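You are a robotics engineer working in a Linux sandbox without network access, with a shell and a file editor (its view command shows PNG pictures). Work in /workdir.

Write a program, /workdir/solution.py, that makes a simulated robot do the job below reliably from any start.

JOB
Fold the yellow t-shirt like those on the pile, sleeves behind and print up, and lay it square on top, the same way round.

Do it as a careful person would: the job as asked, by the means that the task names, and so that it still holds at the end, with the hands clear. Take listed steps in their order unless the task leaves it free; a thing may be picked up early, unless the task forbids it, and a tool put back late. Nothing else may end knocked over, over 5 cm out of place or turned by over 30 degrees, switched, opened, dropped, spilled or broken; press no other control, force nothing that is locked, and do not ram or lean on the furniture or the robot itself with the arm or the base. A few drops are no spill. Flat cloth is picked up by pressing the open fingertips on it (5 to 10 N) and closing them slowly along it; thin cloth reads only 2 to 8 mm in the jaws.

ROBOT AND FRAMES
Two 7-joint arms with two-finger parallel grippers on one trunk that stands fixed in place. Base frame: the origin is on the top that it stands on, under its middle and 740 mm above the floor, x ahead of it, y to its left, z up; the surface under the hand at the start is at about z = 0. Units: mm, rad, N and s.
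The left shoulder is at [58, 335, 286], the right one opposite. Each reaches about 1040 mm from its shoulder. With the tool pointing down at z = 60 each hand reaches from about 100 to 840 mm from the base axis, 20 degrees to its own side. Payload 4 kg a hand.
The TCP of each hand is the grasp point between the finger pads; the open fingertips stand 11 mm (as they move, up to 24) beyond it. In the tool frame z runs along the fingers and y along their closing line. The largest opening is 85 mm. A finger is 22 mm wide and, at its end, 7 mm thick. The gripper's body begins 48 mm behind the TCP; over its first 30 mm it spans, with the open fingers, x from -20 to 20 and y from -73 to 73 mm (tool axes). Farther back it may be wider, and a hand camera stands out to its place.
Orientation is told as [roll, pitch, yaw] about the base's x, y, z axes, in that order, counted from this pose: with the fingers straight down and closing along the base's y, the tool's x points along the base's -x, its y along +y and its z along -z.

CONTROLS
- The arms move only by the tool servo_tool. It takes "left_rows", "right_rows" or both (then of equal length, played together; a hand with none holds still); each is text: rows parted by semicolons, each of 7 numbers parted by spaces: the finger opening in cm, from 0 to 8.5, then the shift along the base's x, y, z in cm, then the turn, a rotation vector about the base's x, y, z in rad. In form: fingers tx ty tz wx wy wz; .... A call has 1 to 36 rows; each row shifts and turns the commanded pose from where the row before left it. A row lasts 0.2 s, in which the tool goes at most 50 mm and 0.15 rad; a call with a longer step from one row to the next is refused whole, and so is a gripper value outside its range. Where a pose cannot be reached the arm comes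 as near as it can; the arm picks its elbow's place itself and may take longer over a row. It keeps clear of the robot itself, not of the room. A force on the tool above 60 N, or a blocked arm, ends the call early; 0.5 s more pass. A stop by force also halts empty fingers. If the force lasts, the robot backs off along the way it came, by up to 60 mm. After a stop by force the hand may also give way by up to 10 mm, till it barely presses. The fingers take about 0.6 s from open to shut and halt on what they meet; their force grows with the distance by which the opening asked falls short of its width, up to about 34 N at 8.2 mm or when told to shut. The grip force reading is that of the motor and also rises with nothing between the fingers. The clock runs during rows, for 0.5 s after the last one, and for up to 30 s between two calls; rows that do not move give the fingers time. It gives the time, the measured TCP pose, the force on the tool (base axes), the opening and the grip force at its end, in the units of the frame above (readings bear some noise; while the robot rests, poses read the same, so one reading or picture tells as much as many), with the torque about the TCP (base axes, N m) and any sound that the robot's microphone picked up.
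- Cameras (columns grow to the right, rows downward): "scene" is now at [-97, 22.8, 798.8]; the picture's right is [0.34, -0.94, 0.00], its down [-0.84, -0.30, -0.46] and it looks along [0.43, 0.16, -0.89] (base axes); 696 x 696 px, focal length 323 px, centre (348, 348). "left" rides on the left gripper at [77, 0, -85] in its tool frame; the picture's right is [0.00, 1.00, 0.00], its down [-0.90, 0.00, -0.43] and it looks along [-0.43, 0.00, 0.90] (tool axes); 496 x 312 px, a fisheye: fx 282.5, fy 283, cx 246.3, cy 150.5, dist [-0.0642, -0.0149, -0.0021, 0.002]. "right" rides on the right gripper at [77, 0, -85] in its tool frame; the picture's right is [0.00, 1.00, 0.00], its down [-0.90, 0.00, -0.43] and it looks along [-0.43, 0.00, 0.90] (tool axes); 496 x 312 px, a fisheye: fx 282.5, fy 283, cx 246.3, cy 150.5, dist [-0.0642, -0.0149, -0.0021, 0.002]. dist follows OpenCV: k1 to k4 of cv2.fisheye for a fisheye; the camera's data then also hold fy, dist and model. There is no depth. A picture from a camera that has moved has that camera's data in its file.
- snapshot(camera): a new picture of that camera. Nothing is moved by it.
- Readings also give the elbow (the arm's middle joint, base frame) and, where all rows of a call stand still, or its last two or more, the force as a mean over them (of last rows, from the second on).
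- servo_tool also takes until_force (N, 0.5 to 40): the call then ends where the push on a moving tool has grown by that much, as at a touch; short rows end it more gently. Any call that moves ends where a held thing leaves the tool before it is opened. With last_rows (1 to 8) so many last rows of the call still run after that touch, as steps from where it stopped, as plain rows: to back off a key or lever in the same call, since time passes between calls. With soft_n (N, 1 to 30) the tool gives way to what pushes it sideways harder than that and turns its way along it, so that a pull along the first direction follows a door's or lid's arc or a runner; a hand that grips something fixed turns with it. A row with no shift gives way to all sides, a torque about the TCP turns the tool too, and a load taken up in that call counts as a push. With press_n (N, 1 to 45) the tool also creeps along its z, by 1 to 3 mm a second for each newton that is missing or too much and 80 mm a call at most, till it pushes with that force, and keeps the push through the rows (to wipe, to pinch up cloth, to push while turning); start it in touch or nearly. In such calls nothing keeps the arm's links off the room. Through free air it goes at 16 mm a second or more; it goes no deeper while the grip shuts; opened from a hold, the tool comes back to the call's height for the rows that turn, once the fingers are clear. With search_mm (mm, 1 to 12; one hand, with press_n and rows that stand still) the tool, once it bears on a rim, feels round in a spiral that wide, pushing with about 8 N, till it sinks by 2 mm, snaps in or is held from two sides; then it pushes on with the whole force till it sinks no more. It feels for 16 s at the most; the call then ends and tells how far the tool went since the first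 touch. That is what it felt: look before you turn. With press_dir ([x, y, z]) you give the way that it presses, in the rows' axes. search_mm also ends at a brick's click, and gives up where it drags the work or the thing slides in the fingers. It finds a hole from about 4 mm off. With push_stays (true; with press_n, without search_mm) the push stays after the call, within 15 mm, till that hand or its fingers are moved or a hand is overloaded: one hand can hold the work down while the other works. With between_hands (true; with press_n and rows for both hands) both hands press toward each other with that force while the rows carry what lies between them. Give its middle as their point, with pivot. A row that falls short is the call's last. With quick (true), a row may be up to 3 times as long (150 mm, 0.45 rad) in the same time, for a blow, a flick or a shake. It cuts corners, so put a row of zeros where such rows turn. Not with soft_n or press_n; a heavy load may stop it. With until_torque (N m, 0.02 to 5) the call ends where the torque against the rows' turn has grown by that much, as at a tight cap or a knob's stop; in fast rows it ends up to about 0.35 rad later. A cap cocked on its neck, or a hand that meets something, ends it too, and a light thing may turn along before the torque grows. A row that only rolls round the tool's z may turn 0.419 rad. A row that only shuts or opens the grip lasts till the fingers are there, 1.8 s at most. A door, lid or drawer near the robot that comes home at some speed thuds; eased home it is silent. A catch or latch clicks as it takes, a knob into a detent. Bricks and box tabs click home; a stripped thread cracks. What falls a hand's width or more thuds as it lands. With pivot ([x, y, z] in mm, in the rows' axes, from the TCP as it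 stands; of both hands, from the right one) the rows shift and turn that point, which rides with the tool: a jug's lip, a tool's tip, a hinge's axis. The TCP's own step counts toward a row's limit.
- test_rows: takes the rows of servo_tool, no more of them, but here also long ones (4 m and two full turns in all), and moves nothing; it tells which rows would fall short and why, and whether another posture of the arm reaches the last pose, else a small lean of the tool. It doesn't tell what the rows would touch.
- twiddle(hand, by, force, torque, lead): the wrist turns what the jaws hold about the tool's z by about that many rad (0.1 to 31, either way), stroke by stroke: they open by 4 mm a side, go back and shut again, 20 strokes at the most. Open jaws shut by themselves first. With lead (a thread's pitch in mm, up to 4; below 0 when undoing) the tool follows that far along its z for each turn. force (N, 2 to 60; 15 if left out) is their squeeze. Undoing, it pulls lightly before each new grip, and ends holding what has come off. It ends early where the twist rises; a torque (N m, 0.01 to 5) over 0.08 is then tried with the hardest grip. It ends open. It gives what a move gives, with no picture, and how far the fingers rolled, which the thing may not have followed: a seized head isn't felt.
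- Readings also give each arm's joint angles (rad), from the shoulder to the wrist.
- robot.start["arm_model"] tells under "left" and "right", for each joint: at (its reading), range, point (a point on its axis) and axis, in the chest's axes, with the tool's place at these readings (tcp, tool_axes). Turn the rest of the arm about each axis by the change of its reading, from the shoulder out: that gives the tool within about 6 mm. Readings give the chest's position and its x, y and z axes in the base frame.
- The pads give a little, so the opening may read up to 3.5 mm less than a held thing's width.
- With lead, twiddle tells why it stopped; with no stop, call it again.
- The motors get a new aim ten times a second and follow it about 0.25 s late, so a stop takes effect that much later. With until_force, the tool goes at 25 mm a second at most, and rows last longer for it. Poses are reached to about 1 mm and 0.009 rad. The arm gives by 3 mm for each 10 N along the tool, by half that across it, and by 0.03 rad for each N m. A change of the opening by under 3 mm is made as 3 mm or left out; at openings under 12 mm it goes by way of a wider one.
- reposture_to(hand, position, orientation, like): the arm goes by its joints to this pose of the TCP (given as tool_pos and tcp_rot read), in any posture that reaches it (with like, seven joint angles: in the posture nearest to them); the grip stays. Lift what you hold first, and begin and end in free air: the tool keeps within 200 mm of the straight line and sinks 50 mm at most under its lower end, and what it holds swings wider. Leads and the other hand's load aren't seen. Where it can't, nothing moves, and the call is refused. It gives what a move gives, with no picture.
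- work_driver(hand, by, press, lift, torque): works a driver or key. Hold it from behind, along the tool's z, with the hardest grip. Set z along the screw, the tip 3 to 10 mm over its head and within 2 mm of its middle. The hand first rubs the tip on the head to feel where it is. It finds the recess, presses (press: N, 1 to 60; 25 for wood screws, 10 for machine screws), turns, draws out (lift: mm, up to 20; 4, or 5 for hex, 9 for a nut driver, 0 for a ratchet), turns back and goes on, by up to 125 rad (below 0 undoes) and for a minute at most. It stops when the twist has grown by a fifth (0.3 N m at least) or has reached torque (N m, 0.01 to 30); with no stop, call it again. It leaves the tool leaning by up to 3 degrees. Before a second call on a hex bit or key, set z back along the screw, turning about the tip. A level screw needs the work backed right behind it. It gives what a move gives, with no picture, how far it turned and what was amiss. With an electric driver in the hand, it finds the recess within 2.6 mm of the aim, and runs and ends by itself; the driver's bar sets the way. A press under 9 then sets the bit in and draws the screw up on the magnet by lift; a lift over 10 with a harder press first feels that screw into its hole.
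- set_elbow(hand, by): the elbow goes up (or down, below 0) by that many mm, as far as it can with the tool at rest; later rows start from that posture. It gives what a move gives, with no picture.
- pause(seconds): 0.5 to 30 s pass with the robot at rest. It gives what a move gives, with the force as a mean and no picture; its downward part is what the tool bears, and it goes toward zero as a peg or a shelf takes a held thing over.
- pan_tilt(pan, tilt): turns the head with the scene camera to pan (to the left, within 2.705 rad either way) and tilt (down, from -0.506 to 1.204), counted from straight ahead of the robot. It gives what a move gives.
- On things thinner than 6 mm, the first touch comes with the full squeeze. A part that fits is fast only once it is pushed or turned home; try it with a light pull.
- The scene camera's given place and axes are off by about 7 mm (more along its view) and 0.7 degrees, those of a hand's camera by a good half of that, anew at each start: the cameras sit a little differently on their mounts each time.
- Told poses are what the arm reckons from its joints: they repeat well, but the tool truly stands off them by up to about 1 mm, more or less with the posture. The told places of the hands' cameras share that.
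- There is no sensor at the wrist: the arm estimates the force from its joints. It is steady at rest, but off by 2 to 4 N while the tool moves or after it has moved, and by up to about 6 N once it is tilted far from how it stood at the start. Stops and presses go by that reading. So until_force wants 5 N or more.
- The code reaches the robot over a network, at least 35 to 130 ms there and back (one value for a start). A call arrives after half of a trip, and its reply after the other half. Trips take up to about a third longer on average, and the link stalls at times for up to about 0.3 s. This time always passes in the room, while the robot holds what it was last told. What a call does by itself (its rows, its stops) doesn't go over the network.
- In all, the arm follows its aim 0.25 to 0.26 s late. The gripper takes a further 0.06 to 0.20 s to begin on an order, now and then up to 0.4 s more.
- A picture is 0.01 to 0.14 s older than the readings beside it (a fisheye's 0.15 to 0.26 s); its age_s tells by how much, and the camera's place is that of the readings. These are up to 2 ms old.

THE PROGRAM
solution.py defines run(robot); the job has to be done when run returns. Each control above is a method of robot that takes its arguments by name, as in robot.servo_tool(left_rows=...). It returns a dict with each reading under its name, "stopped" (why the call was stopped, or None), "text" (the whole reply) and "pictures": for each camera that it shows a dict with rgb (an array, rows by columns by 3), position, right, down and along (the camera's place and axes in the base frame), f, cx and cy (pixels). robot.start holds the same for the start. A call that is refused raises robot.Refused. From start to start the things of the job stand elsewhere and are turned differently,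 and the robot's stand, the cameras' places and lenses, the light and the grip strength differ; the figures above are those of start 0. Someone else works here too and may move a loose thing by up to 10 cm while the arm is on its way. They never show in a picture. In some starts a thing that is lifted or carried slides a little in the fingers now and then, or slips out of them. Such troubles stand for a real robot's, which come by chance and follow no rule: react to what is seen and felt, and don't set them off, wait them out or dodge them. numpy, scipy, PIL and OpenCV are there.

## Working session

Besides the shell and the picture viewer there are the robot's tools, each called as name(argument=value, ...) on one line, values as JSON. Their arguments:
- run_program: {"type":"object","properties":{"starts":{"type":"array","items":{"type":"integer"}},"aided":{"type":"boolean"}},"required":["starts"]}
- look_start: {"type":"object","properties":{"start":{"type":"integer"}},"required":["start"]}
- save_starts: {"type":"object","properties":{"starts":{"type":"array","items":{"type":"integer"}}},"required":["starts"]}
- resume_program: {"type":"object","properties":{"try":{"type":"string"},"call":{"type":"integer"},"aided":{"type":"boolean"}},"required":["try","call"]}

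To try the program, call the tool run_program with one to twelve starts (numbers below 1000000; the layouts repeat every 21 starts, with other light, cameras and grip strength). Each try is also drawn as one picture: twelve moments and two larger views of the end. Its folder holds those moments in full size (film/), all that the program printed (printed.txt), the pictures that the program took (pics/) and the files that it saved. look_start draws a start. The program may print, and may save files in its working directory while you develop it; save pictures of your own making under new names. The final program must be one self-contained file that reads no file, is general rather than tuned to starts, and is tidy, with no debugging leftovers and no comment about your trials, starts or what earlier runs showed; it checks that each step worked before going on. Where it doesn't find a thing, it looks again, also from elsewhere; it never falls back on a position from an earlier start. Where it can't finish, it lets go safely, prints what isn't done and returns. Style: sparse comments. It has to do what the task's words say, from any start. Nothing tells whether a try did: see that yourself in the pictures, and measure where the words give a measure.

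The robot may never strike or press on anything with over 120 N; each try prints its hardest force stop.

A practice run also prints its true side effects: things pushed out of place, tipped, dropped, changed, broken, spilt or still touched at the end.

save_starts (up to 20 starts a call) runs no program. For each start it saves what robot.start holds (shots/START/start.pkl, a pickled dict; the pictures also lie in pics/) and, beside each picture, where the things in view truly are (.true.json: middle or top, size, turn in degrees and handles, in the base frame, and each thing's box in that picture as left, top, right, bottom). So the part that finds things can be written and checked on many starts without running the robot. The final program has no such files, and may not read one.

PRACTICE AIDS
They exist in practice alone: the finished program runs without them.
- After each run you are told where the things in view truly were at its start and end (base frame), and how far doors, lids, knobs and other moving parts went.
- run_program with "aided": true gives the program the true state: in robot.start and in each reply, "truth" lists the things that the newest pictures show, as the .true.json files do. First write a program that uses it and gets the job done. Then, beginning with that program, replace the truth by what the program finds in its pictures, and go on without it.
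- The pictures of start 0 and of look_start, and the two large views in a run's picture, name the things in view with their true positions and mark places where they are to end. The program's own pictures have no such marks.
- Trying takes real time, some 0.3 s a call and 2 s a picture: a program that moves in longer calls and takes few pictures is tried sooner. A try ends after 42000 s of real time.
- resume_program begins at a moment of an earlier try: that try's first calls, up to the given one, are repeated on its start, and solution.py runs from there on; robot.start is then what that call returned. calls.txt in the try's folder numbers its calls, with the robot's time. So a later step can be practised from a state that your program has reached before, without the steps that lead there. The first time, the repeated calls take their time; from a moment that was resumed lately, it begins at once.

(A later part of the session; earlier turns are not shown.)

View /workdir/v/a.png

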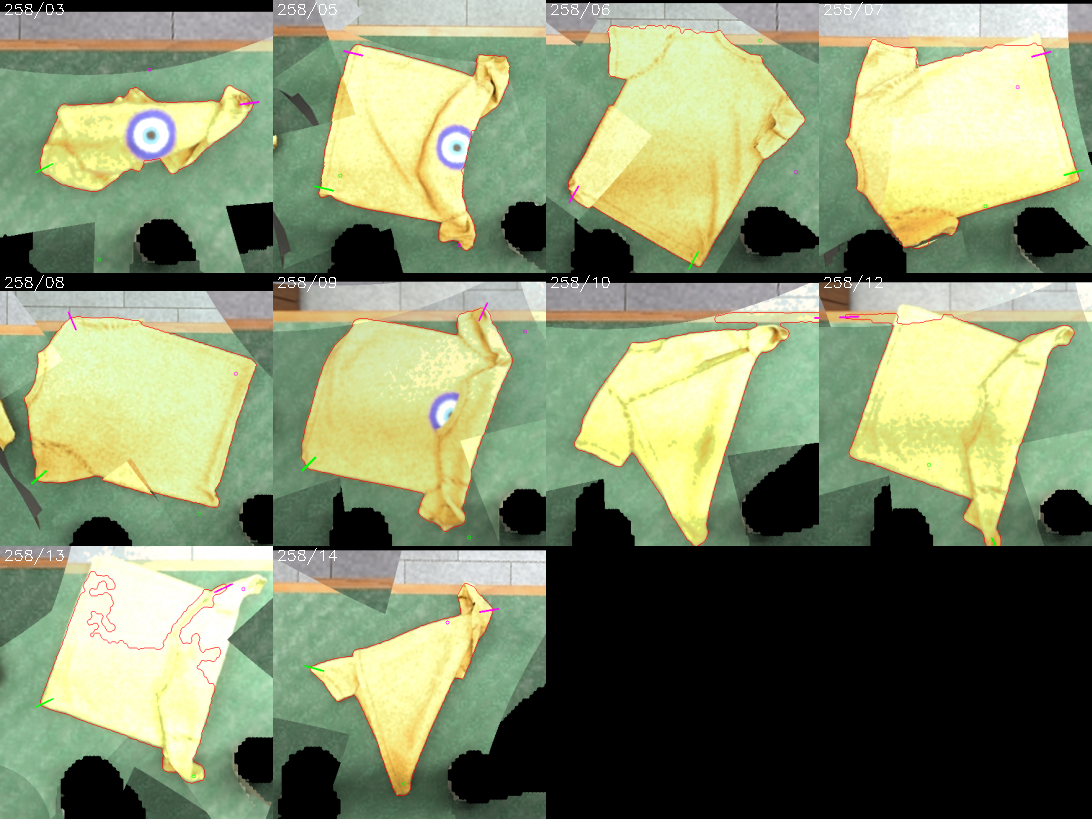

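```bash
cd /workdir && ls runs/026_start258/pics | wc -l; ls runs/026_start258/pics | tail -40 | tr '\n' ' '; cat dev/spy.py; sed -n '/^def overexposed/,/^def balanced/p' src/a_geom.py
```

```text
114
223_scene.json 223_scene.png 225_right.json 225_right.png 227_right.json 227_right.png 240_scene.json 240_scene.png 241_scene.json 241_scene.png 243_right.json 243_right.png 257_scene.json 257_scene.png 258_scene.json 258_scene.png 260_right.json 260_right.png 275_scene.json 275_scene.png 276_scene.json 276_scene.png 278_right.json 278_right.png 280_right.json 280_right.png 294_scene.json 294_scene.png 295_scene.json 295_scene.png 297_right.json 297_right.png 299_right.json 299_right.png 314_scene.json 314_scene.png 315_scene.json 315_scene.png 317_left.json 317_left.png 

# ======== dev only
import os, re, time, pickle, traceback
LOG=open('log.txt','w',buffering=1); T0=time.time(); S={'n':0,'truth':None,'k':0,'t':0}
np.set_printoptions(precision=1,suppress=True,linewidth=200)
def log(*a): print(*a,file=LOG)
def variant(): return int(re.search(r'start(\d+)',os.getcwd()).group(1))//21
class Spy:
    def __init__(s,r): s.r=r; s.start=r.start; s.Refused=r.Refused; s.arms=None; s.note(r.start)
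    def note(s,o):
        for t in o.get('truth') or []:
            if 'souvenir' in t['name']: S['truth']=t
            elif 'folded' in t['name'] and t['centre'][2]>20: S['pile']=t
    def __getattr__(s,n):
        def f(**k):
            try: o=getattr(s.r,n)(**k)
            except s.Refused as e: log('  REFUSED',n,str(e)[:200]); raise
            S['n']+=1; s.note(o)
            if n=='test_rows':
                S['text']=o['text']
                if 'fall short' in o['text']: log(f"  [{S['n']}] test:",re.sub(r'row \d+(, \d+)+','rows',o['text'])[:300].replace('\n',' / '))
            elif n=='reposture_to': log(f"  [{S['n']}] repos {k['hand']} q3 {s.arms.joints(k['hand'])[2]:.2f} -> {o[k['hand']+'_joint angles'][2]:.2f}",o['stopped'] or '')
            elif n=='servo_tool':
                S['t']=o['time']; d=''
                if s.arms:
                    s.arms.reading=o
                    for h in HANDS:
                        if h+'_rows' in k:
                            p=s.arms.pose(h); e=norm(arm_balls(h,p)[ELBOW]-o[h+'_elbow'])
                            d+=f" {h[0]}:{p[:3].round().astype(int)} y{p[3]-azimuth(h,p):.1f} q7 {o[h+'_joint angles'][6]:.1f} l{p[4:6]} el{e:.0f} w{o[h+'_width']} F{norm(np.array(o[h+'_wrist_force'])):.0f}"
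                rows=max(v.count(';')+1 for a,v in k.items() if a.endswith('_rows'))
                log(f"  [{S['n']}] t={o['time']} ({time.time()-T0:.0f}) {rows}{'q' if k.get('quick') else 'p' if k.get('press_n') else ''}"+d,('STOPPED '+str(o['stopped'])) if o['stopped'] else '')
            return o
        return f
def wrap_(owner,name,before=None,after=None):
    f=getattr(owner,name) if not isinstance(owner,dict) else owner[name]
    def g(*a,**k):
        if before: before(*a,**k)
        t=time.process_time()
        try: r=f(*a,**k)
        except (ValueError,IndexError,cv2.error) as e:
            if not getattr(e,'told',0): log(traceback.format_exc()); e.told=1
            raise
        except (Setback,Stuck) as e:
            if not getattr(e,'told',0): log('!!',name,type(e).__name__,e); e.told=1
            raise
        S['cpu']=time.process_time()-t
        if after: after(r,*a,**k)
        return r
    if isinstance(owner,dict): owner[name]=g
    else: setattr(owner,name,g)
def keep(view,name,centre,mask=None):
    S['k']+=1; c=view.pixel(centre).astype(int); R=280
    lo=np.maximum(c-R,0); sl=np.s_[lo[1]:lo[1]+2*R,lo[0]:lo[0]+2*R]
    S['last']=f"{S['k']:02d}_{name}"
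    S['rec']=dict(rgb=view.rgb[sl],quality=view.quality[sl].astype('f2'),mask=None if mask is None else mask[sl],low=view.low+lo*view.step,step=view.step,z=view.z,truth=S['truth'],pile=S.get('pile'),call=S['n'],marks=[])
    save()
def save(): pickle.dump(S['rec'],open(S['last']+'.pkl','wb'))
def saw_shirt(c,job,*a):
    keep(c.view,'shirt',c.centre,c.mask); t=S['truth']
    log(f"SHIRT {S['last']} call {S['n']} t={S['t']} centre {c.centre} area {c.mask.sum()*c.view.step**2/1000:.0f} up {c.face_up}",*( [np.array(t[k]).astype(int).tolist() for k in('own_corners','neck')]+[t['top_z']] if t else []))
def saw_pile(v,job):
    if v is None: return log('PILE not found')
    p=job.room.pile; t=S.get('pile'); m=find_packs(v)[0]
    if job.planned_for is None: keep(v,'pile',p.origin)
    log(f"PILE {p(0,36)} {np.degrees(p.angle):.1f} match {m[0]:.2f} r {m[2]:.1f}",*([ 'off',p.local(np.array(t['centre'][:2])),round(np.degrees(wrap(np.radians(t['yaw']+90)-p.angle)),1)] if t else []))
def planned(r,arms,*a,**k):
    costs=np.minimum(S.pop('costs',[]),999).round().astype(int)
    if S.get('dry'): return S['dry'].append(('x' if r is None else f'{r.cost:.0f}')+'!'*S.pop('nos',0))
    if r is None: return log('PLAN none',costs)
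    log(f"PLAN call {S['n']} cpu {S['cpu']:.1f}",*[f"{h[0]} {g.at} -> {rt[-5][:2]} maxlean {norm(r.paths[h][:,4:6]).max():.2f}" for h,(g,rt) in r.errand.items()],'costs',r.cost.round(),costs)
    if 'rec' in S: S['rec']['marks']+=[(h,g.at,g.out,rt[-5][:2]) for h,(g,rt) in r.errand.items()]; save()
def tested(ok,arms,paths):
    if ok: return
    S['nos']=S.get('nos',0)+1; S['k2']=S.get('k2',0)+1
    if S['k2']<60: pickle.dump((paths,{h:arms.joints(h) for h in HANDS},S.get('text')),open(f"no{S['k2']:02d}.pk",'wb'))
wrap_(Arms,'in_reach',after=tested)
G=globals()
wrap_(Job,'see_shirt',after=saw_shirt); wrap_(Job,'see_pile',after=saw_pile); wrap_(G,'choose_plan',after=planned)
wrap_(G,'choose_plan',before=lambda *a,**k:S.update(costs=[]))
wrap_(Arms,'joined',after=lambda r,*a:S.setdefault('costs',[]).append(r[0]))
wrap_(Job,'take_bearings',after=lambda r,j:log('ROOM',j.room.edges,j.room.open*1,'shift',j.scene_shift,'home',*[h[:2] for h in j.arms.home.values()],f"cpu {S['cpu']:.1f}"))
wrap_(Job,'hauls',before=lambda c,o,l:log('==',{450:'t1',340:'t2'}.get(l,'hem'),'call',S['n'],'\nLAY',*[f"{x[0]:.1f}:{x[3].origin.round()}@{np.degrees(wrap(x[3].angle)):.0f}" for x in o[:3]]))
Job.hauls=staticmethod(Job.hauls)
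for n_ in('fold','side_folds','half_folds','stackings','pat'): wrap_(Job,n_,before=lambda *a,n_=n_,**k:S.get('dry') or log('==',n_,'call',S['n']))
def rehearsed(r,job,c,f,lim):
    log('SPOT' if S.get('choosing') else '== can',f"{r:.0f}/{min(lim,999):.0f}",f.origin.round(),f"@{np.degrees(wrap(f.angle)):.0f} place {job.layout.place_cost(f):.0f}",*S.pop('dry')[1:],f"cpu {S['cpu']:.0f}")
wrap_(Job,'rehearse',before=lambda *a:S.update(dry=[''],nos=0),after=rehearsed)
wrap_(Job,'choose_spots',before=lambda *a:S.update(choosing=1),after=lambda *a:(S.update(choosing=0),log('CHOSEN cpu',round(S['cpu']),'two',a[1].two_handed,'pile cost',a[1].layout.pile_cost())))
wrap_(Cloth,'fit',after=lambda r,*a:log('  fit',r[0].origin,f"{np.degrees(r[0].angle):.1f} miss {r[1].min():.0f}..{r[1].max():.0f}"))
_init=Arms.__init__
def _i(s,r): _init(s,r); r.arms=s
Arms.__init__=_i
def last_look(job):
    p=job.room.pile
    v=job.survey(lambda v:p.world(grid(np.arange(-120,121,30),np.arange(-100,171,30))),56,380,3); keep(v,'end',p(0,36))
    S['rec']['frame']=(p.origin,p.angle); save(); log('END',S['truth'])
wrap_(Job,'survey',after=lambda v,*a,**k:S.update(view=v))
def judged(r,job,before):
    p=job.room.pile; v=S['view']; keep(v,'end',p(0,36),v.footprint(p.origin)); S['rec']['frame']=(p.origin,p.angle); S['rec']['before']=before.xy[before.footprint(p.origin)][::1]; save()
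    t=S['truth']; q=S.get('pile'); d=''
    if t and q:
        f=Frame(q['centre'][:2],np.radians(q['yaw']+90)); loc=lambda k:f.local(np.array(t[k])[...,:2]).round().astype(int).tolist()
        d=f"box {loc('corners')} own {loc('own_corners')} neck {loc('neck')} top {t['top_z']}"
    log(f"== RESULT {S['last']} fault {r:.2f}",p.local(job.laid_at.origin),round(np.degrees(wrap(job.laid_at.angle-p.angle)),1),d)
wrap_(Job,'fault',after=judged)
wrap_(G,'carry_out'); wrap_(Job,'take_off',before=lambda *a:log('== O call',S['n']))
def too_long(*a):
    if time.time()-T0>LIMIT: raise Stuck('dev time limit')
LIMIT=6500
wrap_(Job,'watch_pile',before=too_long); wrap_(Job,'step')
_run=run
def run(robot):
    try: _run(Spy(robot))
    except Exception as e: log(traceback.format_exc()); print('CRASH',repr(e)[:200])
    log('DONE t',S['t'],'real',round(time.time()-T0))
def overexposed(rgb):
    return rgb[..., :2].min(-1) > 246


def balanced(rgb):
```

```bash
cd /workdir/runs/026_start258/pics && python3 -c "
import cv2,numpy as np
a=[cv2.imread(f) for f in '297_right.png 299_right.png 278_right.png 280_right.png'.split()]
s=cv2.imread('295_scene.png')[:624]
cv2.imwrite('/workdir/v/a.png',np.hstack([s,np.vstack([np.hstack(a[:2]),np.hstack(a[2:])])]))
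"; cd /workdir; cat src/d_cloth.py
```

```text
# ---------------------------------------------------------------- the shirt

class Cloth:
    """The loose shirt as seen from above."""

    def __init__(self, view, mask):
        self.view, self.mask = view, mask
        self.gap = view.distance(mask)
        self.points = view.xy[mask][::5].astype(float)
        self.centre = self.points.mean(0)
        self.face_up = (view.blue() & mask).sum() * view.step ** 2 > 400
        contour = max(cv2.findContours(mask.astype(np.uint8), cv2.RETR_EXTERNAL, cv2.CHAIN_APPROX_NONE)[0], key=len)
        contour = contour[::1 if cv2.contourArea(contour, True) > 0 else -1, 0] * view.step + view.low
        contour = ndimage.gaussian_filter1d(contour, 2, axis=0, mode="wrap")
        self.rim = along_line(np.vstack([contour, contour[:1]]), 3)
        ahead, behind = np.roll(self.rim, -9, 0) - self.rim, self.rim - np.roll(self.rim, 9, 0)
        self.bend = wrap(heading(ahead) - heading(behind))
        self.out = -perp(unit(unit(ahead) + unit(behind)))
        peaks = self.bend == ndimage.maximum_filter1d(self.bend, 17, mode="wrap")
        self.corners = np.flatnonzero(peaks & (self.bend > 0.5))

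    def stretch(self, first, last):
        """The outline from one index to another, anticlockwise."""
        return self.rim[(first + np.arange((last - first) % len(self.rim) + 1)) % len(self.rim)]

    def slimness(self, corner, radius):
        """Near 1 for a narrow tip that sticks out, near 0 on a straight edge."""
        inside = (norm(self.points - self.rim[corner]) < radius).sum() * 5 * self.view.step ** 2
        return 1 - 2 * inside / (np.pi * radius ** 2)

    def reach(self, frame, u=None, v=None, side=1, width=8.0):
        """How far the cloth goes to one side along the line with this u, or with this v."""
        uv = frame.local(self.points)
        across, along = (uv[:, 0] - u, uv[:, 1]) if v is None else (uv[:, 1] - v, uv[:, 0])
        along = side * along[np.abs(across) < width]
        if len(along) < 10:
            raise Setback("the shirt is not where it should be")
        return side * np.partition(along, -3)[-3]

    def fit(self, frame, marks):
        """The frame moved so that these (u, v) lie on the outline, and how far off each of them is."""
        middle = marks.mean(0)

        def moved(x):
            turned = Frame((0, 0), frame.angle + x[2] / 200)
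            return Frame(frame(*middle) + x[:2] - turned(*middle), turned.angle)

        def misses(x):
            return self.view.read(self.gap, moved(x).world(marks)).astype(float)

        x = optimize.least_squares(misses, np.zeros(3), lambda at: optimize.approx_fprime(at, misses, 0.7),
                                   loss="soft_l1", f_scale=5).x
        return moved(x), misses(x)

    def hem(self):
        """The frame at the middle of the hem and the hem's width, if both its corners show."""
        found = []
        for first, last in itertools.permutations(self.corners, 2):
            a, b = self.rim[first], self.rim[last]
            width, inward = norm(b - a), perp(unit(b - a))
            if not 265 < width < 342 or np.abs(dot(self.stretch(first, last) - a, inward)).max() > 23:
                continue
            sides = [self.rim[(corner + step * 35) % len(self.rim)] - self.rim[corner]
                     for corner, step in ((first, -1), (last, 1))]
            squares = dot(np.array(sides), inward) / 105
            if squares.min() > 0.66 and squares.mean() > 0.81:
                found.append((squares.min() - abs(width - 305) / 200, Frame((a + b) / 2, heading(inward)), width))
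        return max(found, key=lambda hem: hem[0])[1:] if found else None

    def flat_frame(self, hem, width, leeway):
        """The shirt's frame if it lies spread out, else None; with a leeway of 1 it has to lie well."""
        frame, misses = self.fit(hem, outline_marks(HALF_WIDTH, HALF_WIDTH))
        u, v = frame.local(self.points).T
        if np.abs(misses + 2).max() > 9 * leeway or np.abs(u[v < 200]).max(initial=0) > HALF_WIDTH + 20:
            return None
        sleeve = min(self.reach(frame, v=300, side=side, width=35) * side for side in (-1, 1))
        lengths = self.lower_edge(frame, (-120, 0, 120))
        return frame if max((218 - sleeve) / 30, (330 - width) / 36, np.abs(lengths + 4).max() / 11) < leeway else None

    def strip_frame(self, frame):
        """The frame moved onto the middle line between the long creases, and turned part way to the collar."""
        heights = np.arange(170, 390, 30)
        for _ in range(2):
            slope, offset = np.polyfit(heights, self.sides(frame, heights).mean(0), 1)
            frame = Frame(frame(offset, 0), frame.angle + np.arctan(slope))
        shifts = grid(np.arange(-30, 31, 2), np.arange(-40, 41, 2))
        misses = self.view.read(self.gap, frame.world(outline_marks(86, 86) + shifts[:, None]))
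        aside, ahead = shifts[np.minimum(np.abs(misses), 8).sum(1).argmin()]
        turned = Frame(frame(0, HALF_FOLD + ahead), frame.angle + 0.4 * aside / (LENGTH - HALF_FOLD))
        return Frame(turned(0, -HALF_FOLD), turned.angle)

    def sides(self, frame, heights):
        """The u of the outline at these v, for the lower side and for the upper one."""
        return np.array([[self.reach(frame, v=v, side=side) for v in heights] for side in (-1, 1)])

    def lower_edge(self, frame, across):
        return np.array([self.reach(frame, u=u, side=-1) for u in across])


def outline_marks(minus, plus):
    """Points of the sides, shoulders and collar that show while the shirt spans u from -minus to plus."""
    top = along_line(HALF_OUTLINE[5:], 10)
    marks = []
    for side, span in ((-1, minus), (1, plus)):
        half = [(u, v) for u, v in top if u < span - 18]
        if span == HALF_WIDTH:
            half += [(HALF_WIDTH + v / 52, v) for v in np.arange(45, 230, 15)]
        marks.append(np.array(half) * (side, 1))
    return np.vstack(marks)


# ---------------------------------------------------------------- choosing where to lay the shirt

HEM_LINE, SLEEVE_LINE, HALF_FOLD, HEM_GOAL, CORNER_U = 75.0, 90.0, 216.0, 388.0, 60.0
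HEM_HOLD, HEM_HANG, PACK_HOLD = 16.0, 412.0, -50.0


class Layout:
    """Quick estimates of how well the hands can work at places, for many places at once."""

    def __init__(self, room):
        self.room = room
        cells = room.map.xy[1::3, 1::3]
        near = room.beyond_edge(cells).max(-1) < 180
        leans = LEANS[(np.round(LEANS / 0.125) % 2 == 0).all(1)]
        self.tables, tops = {}, cv2.dilate(room.height, disc(3))
        for hand, z in itertools.product(HANDS, (10, 440)):
            poses = np.zeros((near.sum(), len(leans), 7), np.float32)
            poses[..., :2], poses[..., 4:6] = cells[near][:, None], leans
            poses[..., 2] = np.maximum(z, room.lookup(tops, cells[near]) + 10)[:, None]
            poses[..., 3] = azimuth(hand, poses)
            balls = arm_balls(hand, poses).astype(np.float32)
            balls[..., CAMERA, :] = balls[..., PALM, None, :]
            table = np.full(near.shape, 60.0)
            cost = room.pose_cost(hand, poses, balls) + (4 if z < 100 else 1) * norm(leans) ** 2
            table[near] = np.minimum(cost.min(1), 60)
            table = cv2.GaussianBlur(cv2.resize(table, room.map.quality.shape[::-1]), (0, 0), 1.3)
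            self.tables[hand, z < 100] = table + 0.3 * ((norm(room.map.xy - SHOULDER[hand][:2]) - 450) / 150) ** 2
        places = grid(*(np.arange(low, high, 20) for low, high in zip(room.low, room.high)))
        places = places[room.lookup(np.minimum(self.tables["left", True], self.tables["right", True]), places) < 8]
        places = places[room.beyond_edge(places).max(-1) < 0]
        angles = heading(room.normals[0]) + np.arange(24) * np.pi / 12
        self.spots = Frame(np.repeat(places, len(angles), 0), np.tile(angles, len(places)))

    def hand_cost(self, hand, xy, low=True):
        return self.room.lookup(self.tables[hand, low], xy)

    def pinch_cost(self, *places):
        return sum(self.room.lookup(self.room.pinch_cost, xy) for xy in places)

    def fall_cost(self, *places):
        return sum(self.room.lookup(self.room.fall_cost, xy) for xy in places)

    def cloth_cost(self, frames, outline):
        outline = np.asarray(outline, float)
        rim = along_line(np.vstack([outline, outline[:1]]), 45)
        inner = (rim[::3] + outline.mean(0)) / 2
        return sum(self.room.lookup(self.room.cloth_cost, frames(u, v)) for u, v in np.vstack([rim, inner]))

    def pair_cost(self, left, right, low=True):
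        a, b = SHOULDER["left"][:2], SHOULDER["right"][:2]
        gap = np.minimum(gap_to_segment(left, b, right), gap_to_segment(right, a, left))
        crossed = ((dot(perp(left - a), b - a) * dot(perp(left - a), right - a) < 0)
                   & (dot(perp(right - b), a - b) * dot(perp(right - b), left - b) < 0))
        # Hands that are close together have to turn their cameras away from each other.
        wound = sum(np.minimum(over(np.abs(wrap(heading(own - other) - azimuth(hand, own))) - 2.3, 0.25), 5)
                    for hand, own, other in (("left", left, right), ("right", right, left)))
        return (self.hand_cost("left", left, low) + self.hand_cost("right", right, low)
                + over(135 - np.where(crossed, -30, gap), 28) + wound * (norm(left - right) < 170))

    def either_way(self, first, second):
        """Costs of two runs of places with the left hand on the first, and with it on the second."""
        return np.array([sum(map(self.pair_cost, a, b)) for a, b in ((first, second), (second, first))])

    def pile_cost(self):
        """Of laying the packet on the pile with both hands, for either way of them."""
        return self.either_way(*[[self.room.pile(s * CORNER_U, v) for v in (PACK_HOLD, 140)] for s in (1, -1)])

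    def place_cost(self, f):
        """Of a shirt lying in this frame, to be pinched there and turned to the pile's direction."""
        return (self.cloth_cost(f, OUTLINE) + 1.5 * wrap(f.angle - self.room.pile.angle - np.pi) ** 2
                + sum(self.pinch_cost(f(s * 145, 25), f(s * 195, 295), f(s * CORNER_U, -10)) for s in (-1, 1)))

    def folding_cost(self, f, two_handed):
        """Of the hands' work on a shirt that lies face down in this frame."""
        cost = self.either_way(*[[f(s * CORNER_U, 20), f(s * CORNER_U, HEM_GOAL)] for s in (-1, 1)]).min(0)
        for s in (-1, 1):
            cost = cost + self.either_way([f(s * 135, 25), f(s * 40, 25)], [f(s * 190, 295), f(-s * 10, 295)]).min(0)
        if two_handed:
            here, there = self.either_way(*[[f(s * CORNER_U, HALF_FOLD + 20)] for s in (-1, 1)]), self.pile_cost()
            return cost + np.minimum(*(2 * a + b for a, b in zip(here, there - there.min())))
        places = f(0, HALF_FOLD + 20), self.room.pile(0, PACK_HOLD), self.room.pile(0, PACK_TOP)
        return cost + np.minimum(*(sum(self.hand_cost(hand, xy) for xy in places) for hand in HANDS))

    def lay_cost(self, sides, half, length):
        """Of drawing the cloth out at each spot, with the hands on these sides of it."""
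        f = self.spots
        cost = self.fall_cost(f(0, length + 45)) * (1.0 if len(sides) == 1 else 0.15)
        for v, low in ((-20, True), (length + 45, False)):
            places = {hand: f(side * half, v) for hand, side in sides.items()}
            cost = cost + (self.pair_cost(places["left"], places["right"], low) if len(sides) == 2
                           else sum(self.hand_cost(hand, xy, low) for hand, xy in places.items()))
        return cost

    def hem_lay_cost(self):
        return np.minimum(*(self.lay_cost(dict(zip(HANDS, signs)), HALF_WIDTH - HEM_HOLD, HEM_HANG)
                            for signs in ((1, -1), (-1, 1))))

    def near(self, spot, distance):
        return (norm(self.spots.origin - spot.origin) < distance) & (np.abs(wrap(self.spots.angle - spot.angle)) < 0.3)

    def best_spots(self, cost, count, apart=50):
        """Indices of the cheapest spots that are unlike each other."""
        for _ in range(count):
            best = cost.argmin()
            yield best
            cost = np.where(self.near(self.spots[best], apart), np.inf, cost)
```

View /workdir/v/a.png

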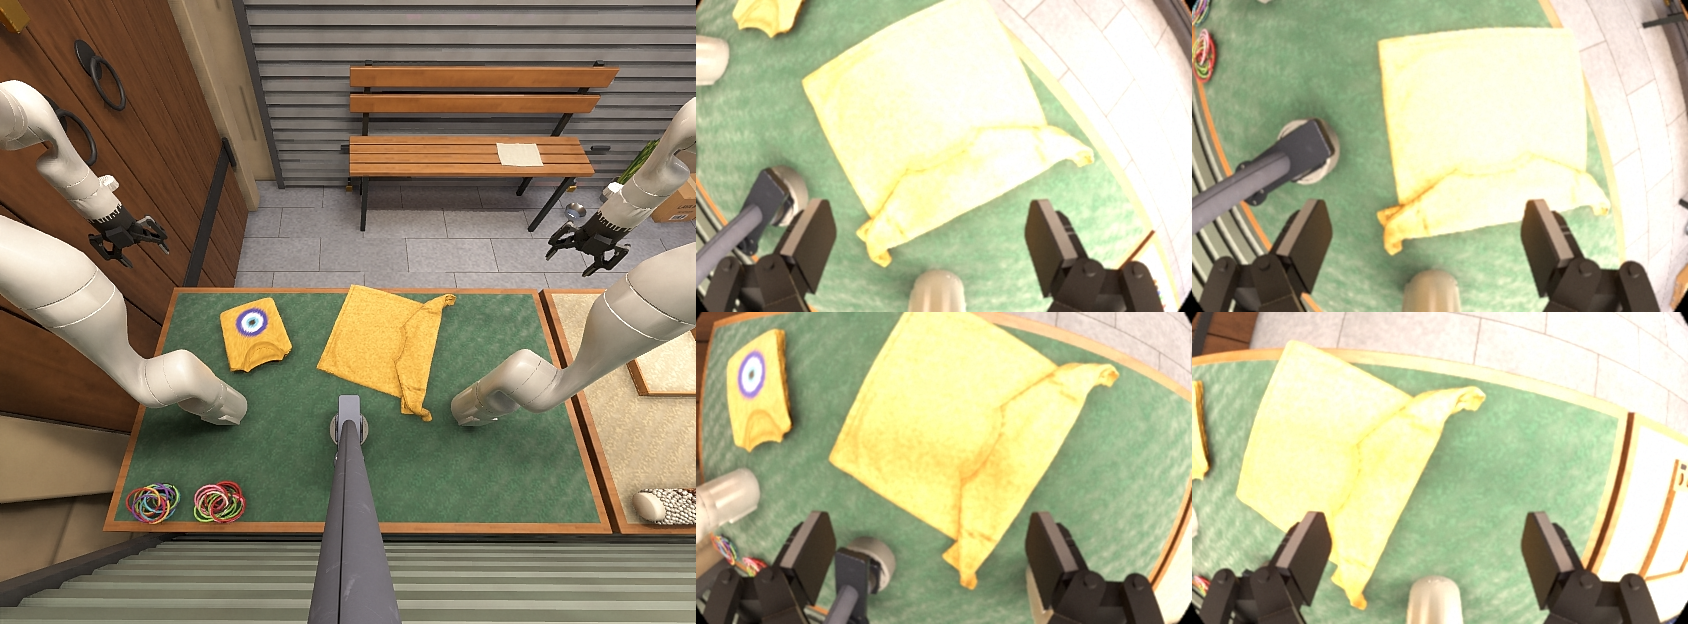

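```bash
cd /workdir && python3 dev/show.py 0.42 5 runs/026_start268/0[2-9]*.pkl runs/026_start268/1*.pkl; cp v/a.png v/b.png; python3 dev/stages.py 026 0.9 280:9 287:7; grep -vE 'test:' runs/026_start268/log.txt | grep -E '^SHIRT|^==|fit|!!|^PLAN' | cut -c1-170
```

```text
SPOT inf/53 [534. 327.] @-179 place 12 18!! 18 x cpu 9
SHIRT 02_shirt call 51 t=134.6 centre [218.2 212.2] area 37 up False [[242, 198, 1], [233, 264, 1], [227, 306, 5], [260, 118, 1]] [273, 317, 1] 73.0
== t1 call 51 
PLAN call 52 cpu 0.1 l [260.1 102.6] -> [474.3 406.4] maxlean 0.18 costs 0.0 [0]
SHIRT 03_shirt call 65 t=164.0 centre [392.4 215.6] area 53 up True [[322, 172, 31], [258, 70, 4], [276, 99, 1], [494, 402, 22]] [413, 259, 3] 56.0
== t2 call 65 
PLAN call 66 cpu 0.3 l [489.3 412. ] -> [511.8 319.9] maxlean 0.50 r [278.9  74.1] -> [316.9 -27.1] maxlean 0.12 costs 1.0 [1]
SHIRT 04_shirt call 80 t=197.8 centre [296.4 216.1] area 95 up False [[197, 234, 15], [297, -31, 20], [87, 185, 8], [494, 320, 1]] [272, 369, 2] 46.0
== t2 call 80 
PLAN call 81 cpu 0.3 l [500.2 327.6] -> [517.6 350.2] maxlean 0.25 r [107.  175.5] -> [311.1 -17.4] maxlean 0.25 costs 2.0 [2]
SHIRT 05_shirt call 96 t=230.6 centre [272.  249.9] area 108 up False [[224, 472, 2], [65, 206, 11], [294, -19, 9], [508, 340, 4]] [305, 236, 6] 30.0
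  fit [ 37.  390.1] -29.7 miss -25..70
== hem call 96 
PLAN call 97 cpu 7.9 l [229.6 443.4] -> [448.8 352.1] maxlean 0.28 r [ 88.  204.8] -> [179.9 420.7] maxlean 0.80 costs 6.0 [999 999 999 999 999 999 999 999 999 999 999 99
SHIRT 06_shirt call 113 t=275.2 centre [256.2 191.5] area 149 up True [[468, 362, 8], [164, 438, 11], [33, 99, 4], [402, 46, 1]] [212, -14, 2] 30.0
  fit [306.6 396.3] -103.0 miss -7..3
== hem call 113 
PLAN call 114 cpu 4.5 l [442.8 345.3] -> [534.6 109.1] maxlean 0.52 r [165.4 419. ] -> [334.1 -96.3] maxlean 1.06 costs 10.0 [999 110 135 106 107 137 125 109  13  10]
SHIRT 07_shirt call 130 t=316.1 centre [291.7 144.4] area 144 up False [[547, 107, 16], [351, -114, 16], [70, 118, 15], [303, 352, 26]] [141, 286, 6] 33.0
  fit [443.2  -0.3] 136.2 miss -3..15
== hem call 130 
PLAN call 131 cpu 0.3 r [340.7 -89.7] -> [339.1 -91.2] maxlean 0.62 l [526.4 110. ] -> [529.6 103.9] maxlean 0.53 costs 6.0 [6]
SHIRT 08_shirt call 147 t=350.8 centre [283.6 144.2] area 146 up False [[551, 112, 16], [343, -115, 14], [55, 111, 13], [292, 360, 24]] [132, 287, 6] 27.0
  fit [439.6   3.7] 137.9 miss -7..17
== t2 call 147 
PLAN call 148 cpu 4.2 l [304.1 372.1] -> [505.8 309.2] maxlean 0.50 r [55.1 93.5] -> [322.9 -16.5] maxlean 0.40 costs 3.0 [ 76 999  79 999 999 999  82  83   3]
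SHIRT 09_shirt call 166 t=397.0 centre [280.5 227.2] area 119 up True [[217, 459, 2], [62, 189, 2], [355, -19, 13], [528, 265, 8]] [352, 192, 13] 30.0
  fit [ 63.  363.6] -32.3 miss -25..36
== hem call 166 
PLAN call 167 cpu 0.4 l [221.7 430.8] -> [532.5 106.9] maxlean 0.56 r [ 78.3 189.1] -> [336.2 -94.2] maxlean 0.40 costs 9.0 [9]
SHIRT 10_shirt call 182 t=432.3 centre [291.6 144.9] area 142 up False [[535, 94, 17], [335, -94, 13], [60, 127, 13], [308, 363, 20]] [147, 296, 8] 23.0
  fit [442.   -1.6] 136.1 miss -3..17
== hem call 182 
PLAN call 183 cpu 0.4 r [329.4 -85.4] -> [341.3 -88.9] maxlean 0.25 l [522.7  98. ] -> [527.4 101.7] maxlean 0.53 costs 2.0 [2]
SHIRT 11_shirt call 198 t=466.8 centre [288.3 149.5] area 134 up False [[536, 110, 18], [346, -90, 8], [59, 140, 14], [312, 351, 3]] [141, 311, 5] 34.0
  fit [438.8   4.8] 134.2 miss -13..23
== t2 call 198 
PLAN call 199 cpu 14.6 l [316.8 341.9] -> [496.1 292.1] maxlean 0.38 r [ 67.4 119.6] -> [332.5   0.7] maxlean 0.18 costs 2.0 [999  23 999 999 999  25  25 179 999  80 999 
SHIRT 12_shirt call 214 t=515.0 centre [278.4 228.8] area 106 up False [[232, 448, 4], [66, 181, 2], [345, 0, 29], [523, 291, 15]] [297, 183, 20] 34.0
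  fit [ 49.4 371.8] -31.8 miss -30..62
== hem call 214 
PLAN call 215 cpu 11.0 l [236.3 421.6] -> [450.5 351.6] maxlean 0.28 r [ 89.8 181.8] -> [178.2 421.1] maxlean 0.73 costs 3.0 [999 999 999 999 999 999 999 999 999 999 999 
SHIRT 13_shirt call 231 t=565.9 centre [250.8 186.9] area 150 up True [[467, 357, 6], [160, 431, 4], [39, 95, 11], [396, 33, 1]] [199, -15, 2] 46.0
  fit [303.3 391.8] -104.3 miss -5..2
== hem call 231 
PLAN call 233 cpu 5.1 l [442.8 339.3] -> [536.1 110.6] maxlean 0.52 r [160.4 410.6] -> [332.6 -97.8] maxlean 1.08 costs 10.0 [999 112  73 100 114 120 999 105  11  10]
SHIRT 14_shirt call 250 t=611.7 centre [293.5 137.9] area 144 up False [[550, 101, 13], [338, -104, 19], [66, 118, 14], [304, 359, 13]] [145, 287, 7] 20.0
  fit [443.2  -7.1] 135.8 miss -5..16
== hem call 250 
PLAN call 251 cpu 0.5 r [334.5 -97.9] -> [335.7 -94.6] maxlean 0.79 l [531.6 104. ] -> [532.9 107.4] maxlean 0.50 costs 3.0 [3]
!! step Stuck dev time limit
```

View /workdir/v/b.png

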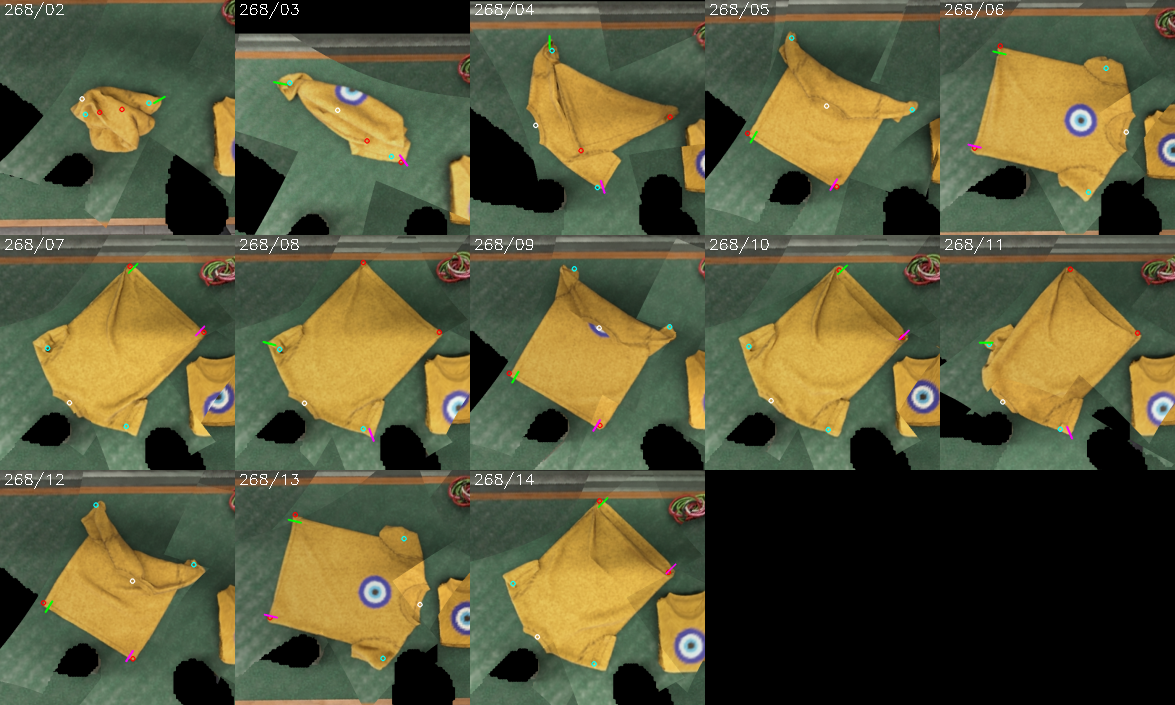

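View /workdir/v/a.png

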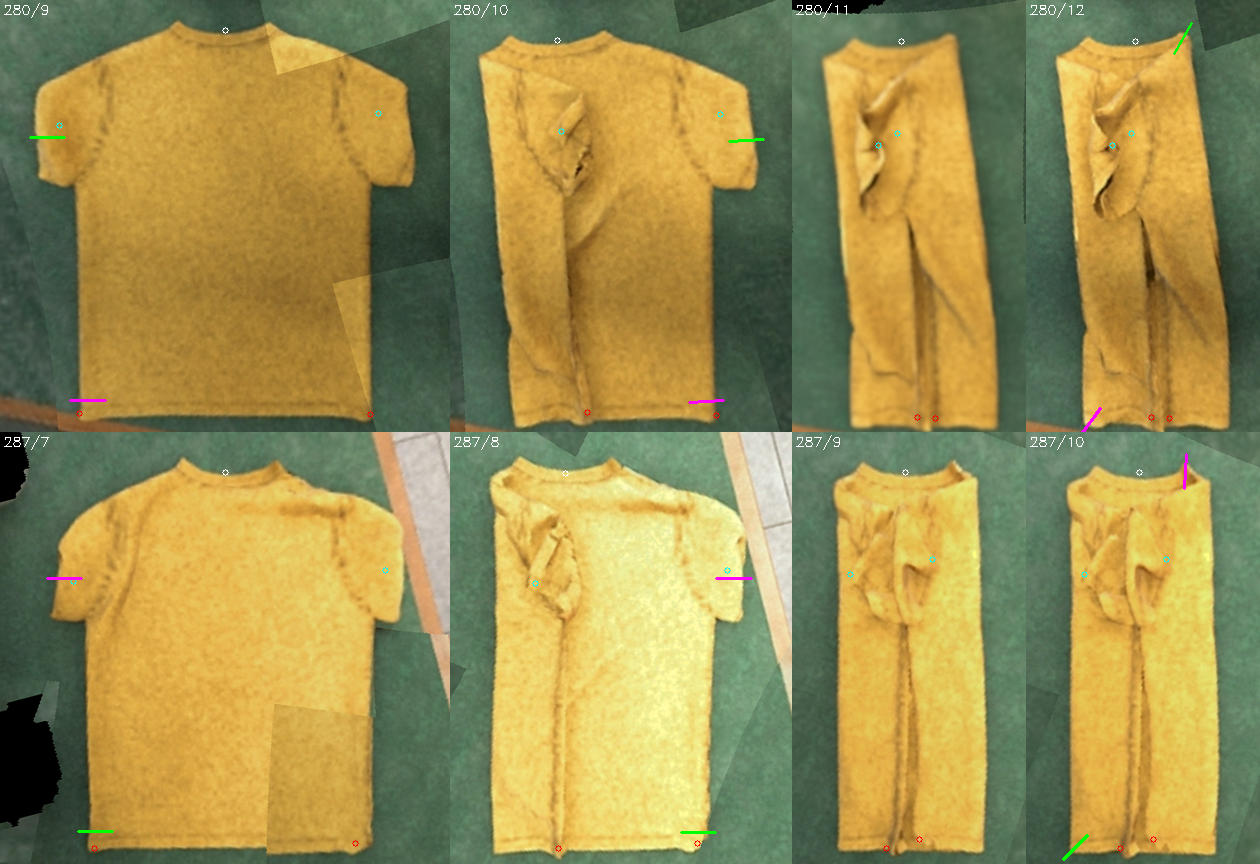

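```bash
cd /workdir && cat dev/crease.py; python3 dev/crease.py 025 026 | cut -c1-200
```

```text
exec(open('/workdir/dev/grips.py').read().split('Z=[]')[0])
Z=[];hs=np.array([45,130,220,305,375])
for run in sys.argv[1:]:
 for d in sorted(glob.glob(f'/workdir/runs/{run}*')):
    L=open(d+'/log.txt').read().split('\n'); line=eval(re.search(r'HEM_LINE, SLEEVE_LINE.*= (.*)',open(d+'/solution.py').read()).group(1))[:2]; todo=None
    for i,l in enumerate(L):
        if l.startswith('== fold'): k=-1
        if l.startswith('  fit'): x=[float(a) for a in re.findall(r'-?[\d.]+',l.split('miss')[0])]; fr=Frame(x[:2],np.radians(x[2]))
        if l.startswith('== side_folds'): k+=1; todo=(f,fr,k); P=[]
        if l.startswith('!!'): todo=None
        if todo and l.startswith('  [') and ' t=' in l: P.append(l)
        if l.startswith('SHIRT'):
            f=l.split()[1]
            if todo and todo[2]<2:
              try:
                f0,g,k=todo; side=2*k-1; r0,c0=load(f'{d}/{f0}.pkl'); r1,c1=load(f'{d}/{f}.pkl')
                j=max(n for n,m in enumerate(P) if ' 10p ' in m); A,B=hands(P[j]),hands(P[j+1]); h=max(B,key=lambda h:g.local(B[h][0][:2])[1])
                A={**hands(next(m for m in P if ' 10p ' in m)),**A}; a,b=g.local(A[h][0][:2]),g.local(B[h][0][:2])
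                dn=g.local(np.array(r1['truth']['neck'][:2]))[0]
                s=side*(c1.sides(g,hs)[k]-dn*hs/423); reach=side*c0.reach(g,v=305,side=side)
                Z.append([k-.5,reach-205,side*dot(B[h][2],g.u),A[h][3]-4,side*(a[0]+b[0])/2-line[1],side*dn,*(s-np.interp(hs,(20,305),line))])
              except Setback: pass
            todo=None
Z=np.array(Z); print(len(Z),Z.mean(0),Z.std(0))
for cols in ([0,1],[0,1,2,3,4]):
  for j in range(6,11):
    X=np.c_[np.ones(len(Z)),Z[:,cols]]; c=np.linalg.lstsq(X,Z[:,j],rcond=None)[0]; print(hs[j-6],c.round(2).tolist(),Z[:,j].std().round(1),(Z[:,j]-X@c).std().round(1))
o=Z[Z[:,1].argsort()]
for part in np.array_split(o,6): print(part[:,1].mean()+205,part[:,5:].mean(0),part[:,5:].std(0))
46 [-0.  -0.5  0.1 -0.4 -0.1  1.9  1.2  1.4 -1.4 -5.3 -2.7] [ 0.5 18.2  0.1  1.4  1.8  5.6  7.9  6.3  6.3  7.9  9.7]
45 [1.24, 1.83, 0.05] 7.9 7.7
130 [1.45, 1.8, -0.02] 6.3 6.3
220 [-1.47, -0.65, -0.07] 6.3 6.2
305 [-5.43, -4.6, -0.08] 7.9 7.3
375 [-2.98, -9.09, -0.07] 9.7 8.4
45 [0.23, 1.27, 0.07, 5.56, -0.93, -0.77] 7.9 7.5
130 [2.42, 0.94, -0.01, -14.18, -1.25, -0.55] 6.3 6.0
220 [0.35, -1.33, -0.07, -21.48, -1.15, -0.14] 6.3 5.9
305 [-4.62, -4.92, -0.11, -12.91, -1.51, 0.07] 7.9 7.0
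375 [-3.98, -8.63, -0.16, 2.68, -2.14, 0.6] 9.7 7.8
182.2598577425709 [ 1.6 -0.8  1.3  1.9  0.5  6.1] [ 4.9 10.5  5.   4.   6.4 10.3]
191.6335001862849 [ 1.9  3.8  4.4  0.  -4.1 -4.6] [4.1 8.  6.6 6.1 5.9 5.8]
199.06751476580496 [-1.  -1.7 -0.1 -2.8 -8.5 -7.4] [8.4 2.6 3.9 4.9 4.2 5.7]
205.52383591052524 [ 3.4  0.3 -0.2 -3.1 -7.2 -3.4] [4.6 9.4 8.2 7.  8.5 5.2]
215.8584907933523 [ 3.8  4.1  3.6 -1.  -5.1 -0.7] [ 5.8  7.5  6.3  5.5  6.8 10.6]
238.52801587086873 [ 1.8  1.8 -0.4 -3.9 -7.6 -6.6] [ 2.6  3.1  5.4  7.8 10.7 12. ]
```

```bash
cd /workdir && sed -n '/^    def footprint/,$p' src/a_geom.py | tail -n +6; grep -n "PACK_\|HALF_OUTLINE\|OUTLINE =\|PRINT_RADIUS\|LENGTH" src/a_geom.py src/b_room.py | head -20; sed -n '/^def find_packs/,/^class Room/p' src/b_room.py; sed -n '/def note_pile/,$p' src/b_room.py; ls runs/02[4-6]*/*_end.pkl | wc -l
```

```text
src/a_geom.py:24:HALF_WIDTH, LENGTH = 158.0, 436.0
src/a_geom.py:25:HALF_OUTLINE = np.array([(0, 0), (158, 0), (163, 259), (201, 255), (238, 332), (128, 400),
src/a_geom.py:27:OUTLINE = np.vstack([HALF_OUTLINE, HALF_OUTLINE[-2:0:-1] * (-1, 1)])
src/a_geom.py:28:PRINT_RADIUS = 48.0
src/a_geom.py:30:PACK_HALF_WIDTH, PACK_FOLD, PACK_TOP, PACK_HEIGHT = 92.0, -74.0, 146.0, 21.0
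src/a_geom.py:32:PACK_OUTLINE = np.array([(0, -73), (72, -72), (82, -60), (88, 108), (62, 127), (49, 141), (25, 132), (0, 130)], float)
src/b_room.py:60:        side = PACK_HALF_WIDTH + margin
src/b_room.py:61:        return self.pile.world([(-side, PACK_FOLD - margin), (side, PACK_FOLD - margin),
src/b_room.py:62:                                (side, PACK_TOP + margin), (-side, PACK_TOP + margin)])
src/b_room.py:66:        middle = (0, (PACK_FOLD + PACK_TOP) / 2)
src/b_room.py:67:        return (np.abs(self.pile.local(xy) - middle) - (PACK_HALF_WIDTH, (PACK_TOP - PACK_FOLD) / 2)).max(-1)
src/b_room.py:118:    half = along_line(PACK_OUTLINE, 6)
src/b_room.py:132:        if not 0.8 < np.sqrt(moments["m00"] / np.pi) / PRINT_RADIUS < 1.3:
src/b_room.py:148:    return Frame(frame.origin, frame.angle + best[2]).world(PACK_OUTLINE[-1] + best[:2])
def find_packs(view):
    """Folded shirts with their print up, as (match, frame at the print, least width of the print)."""
    yellow, found = view.garments().astype(np.float32), []
    for ring in pieces(closed(view.blue(), 5 / view.step), 1200 / view.step ** 2):
        hull = cv2.convexHull(view.xy[ring])
        moments = cv2.moments(hull)
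        if not 0.8 < np.sqrt(moments["m00"] / np.pi) / PRINT_RADIUS < 1.3:
            continue
        centre = np.array([moments["m10"], moments["m01"]]) / moments["m00"]
        angles = np.radians(np.arange(0, 360, 0.5))
        match = ndimage.gaussian_filter1d(pack_match(view, yellow, centre, angles), 3, mode="wrap")
        width = np.ptp(way(angles) @ hull[:, 0].T, axis=1).min()
        found.append((match.max(), Frame(centre, angles[match.argmax()]), width))
    return sorted(found, key=lambda pack: -pack[0])


def find_neck(view, frame):
    """The back of the neck of a folded shirt whose print is at this frame's origin."""
    half = np.vstack([along_line(seam, 3) for seam in COLLAR_SEAMS])
    tries = grid(np.arange(-8, 9, 2), np.arange(-12, 13, 1.5), np.arange(-0.4, 0.41, 0.02))
    seams = Frame(frame.origin, frame.angle + tries[:, 2:]).world(np.vstack([half, half * (-1, 1)]) + tries[:, None, :2])
    best = tries[view.read(view.seams(), seams).sum(1).argmax()]
    return Frame(frame.origin, frame.angle + best[2]).world(PACK_OUTLINE[-1] + best[:2])
    def note_pile(self, pile, top):
        self.pile, self.pile_top = pile, top
        self.chart()

    def pile_outline(self, margin=0.0):
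        side = PACK_HALF_WIDTH + margin
        return self.pile.world([(-side, PACK_FOLD - margin), (side, PACK_FOLD - margin),
                                (side, PACK_TOP + margin), (-side, PACK_TOP + margin)])

    def pile_gap(self, xy):
        """How far places lie outside the pile's edges."""
        middle = (0, (PACK_FOLD + PACK_TOP) / 2)
        return (np.abs(self.pile.local(xy) - middle) - (PACK_HALF_WIDTH, (PACK_TOP - PACK_FOLD) / 2)).max(-1)

    def chart(self):
        """Maps of how high things stand, and of what it costs to lay, pinch, carry and heap cloth at a place."""
        xy = self.map.xy
        taken = norm(xy - MAST[0, :2]) < 58
        for hand in HANDS:
            taken |= norm(xy - SHOULDER[hand][:2]) < 50
        self.height = np.full(taken.shape, -50.0, np.float32)
        things = [(points, 25) for points in self.clutter]
        if self.pile is not None:
            things.append((self.pile_outline(3), self.pile_top))
        for points, top in things:
            taken |= self.map.hull(points)
            self.height[self.map.grown(self.map.hull(points), 25)] = top
        room, beyond = self.map.distance(taken), self.beyond_edge(xy)
        self.cloth_cost = (over(32 - room, 20) + over(70 - xy[..., 0], 90)
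                           + over(beyond - np.where(self.open, 5, -15), np.where(self.open, 50, 18)).sum(-1))
        self.pinch_cost = over(70 - room, 22) + over(beyond + np.where(self.open, 15, 45), 20).sum(-1)
        self.fall_cost = over(beyond[..., self.walls - self.edges > 60] + 110, 45).sum(-1)
        self.heap_cost = self.fall_cost + over(170 - room, 35) + over(beyond.max(-1) + 150, 35) + over(200 - xy[..., 0], 40)

    def lookup(self, table, xy):
        where = np.clip(np.round(self.map.pixel(xy)).astype(int), 0, np.array(table.shape[1::-1]) - 1)
        return table[where[..., 1], where[..., 0]]

    def intrusion(self, balls):
        """How far an arm reaches into the margin kept from the walls and the table top."""
        (x, y, z), radii = np.moveaxis(balls[..., :MOVING - 1, :], -1, 0), BALL_RADII[:MOVING - 1]
        walls = np.max([x * a + y * b - wall for (a, b), wall in zip(self.normals, self.walls)], 0)
        return np.maximum((walls + radii + 20 * (np.arange(MOVING - 1) == ELBOW)).max(-1), (radii + 25 - z)[..., 2:].max(-1))

    def widen_margin(self, balls):
        """Takes the wall nearest to a blocked arm to be nearer still."""
        depth = (balls[:MOVING, :2] @ self.normals.T - self.walls + BALL_RADII[:MOVING, None]).max(0)
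        if depth.max() > -60:
            self.walls[depth.argmax()] += min(depth.max(), 0) - 15

    def pose_cost(self, hand, p, balls):
        fixed, gripper = np.vstack([MAST, BASES[OTHER[hand]]]), balls[..., :PALM, :]
        sunk = self.lookup(self.height, gripper[..., :2]) + BALL_RADII[:PALM] - gripper[..., 2]
        from_body = np.minimum(clearance(balls, fixed[:, :3], fixed[:, 3]),
                               clearance(balls, BASES[hand][:, :3], BASES[hand][:, 3], WRIST))
        return (joint_cost(hand, p, balls) + over(self.intrusion(balls), 4) + over(sunk.max(-1) + 6, 3)
                + over(28 - from_body, 3))


# ---------------------------------------------------------------- the pile

def pack_match(view, yellow, centre, angles):
    """How well the outline of a folded shirt round this print fits, for each angle."""
    half = along_line(PACK_OUTLINE, 6)
    out = -perp(unit(np.gradient(half, axis=0)))
    rim, out = (np.vstack([part, part * (-1, 1)]) for part in (half, out))
    frames = Frame(centre, angles[:, None])
    return np.mean([np.sign(-d) * view.read(yellow, frames.world(rim + d * out)).mean(1)
                    for d in (-12, -7, -4, -1.5, 1.5, 4, 7, 12)], 0) * 2


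def find_packs(view):
    """Folded shirts with their print up, as (match, frame at the print, least width of the print)."""
    yellow, found = view.garments().astype(np.float32), []
    for ring in pieces(closed(view.blue(), 5 / view.step), 1200 / view.step ** 2):
        hull = cv2.convexHull(view.xy[ring])
        moments = cv2.moments(hull)
        if not 0.8 < np.sqrt(moments["m00"] / np.pi) / PRINT_RADIUS < 1.3:
            continue
        centre = np.array([moments["m10"], moments["m01"]]) / moments["m00"]
        angles = np.radians(np.arange(0, 360, 0.5))
        match = ndimage.gaussian_filter1d(pack_match(view, yellow, centre, angles), 3, mode="wrap")
        width = np.ptp(way(angles) @ hull[:, 0].T, axis=1).min()
        found.append((match.max(), Frame(centre, angles[match.argmax()]), width))
    return sorted(found, key=lambda pack: -pack[0])


def find_neck(view, frame):
    """The back of the neck of a folded shirt whose print is at this frame's origin."""
    half = np.vstack([along_line(seam, 3) for seam in COLLAR_SEAMS])
    tries = grid(np.arange(-8, 9, 2), np.arange(-12, 13, 1.5), np.arange(-0.4, 0.41, 0.02))
    seams = Frame(frame.origin, frame.angle + tries[:, 2:]).world(np.vstack([half, half * (-1, 1)]) + tries[:, None, :2])
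    best = tries[view.read(view.seams(), seams).sum(1).argmax()]
    return Frame(frame.origin, frame.angle + best[2]).world(PACK_OUTLINE[-1] + best[:2])
65
```

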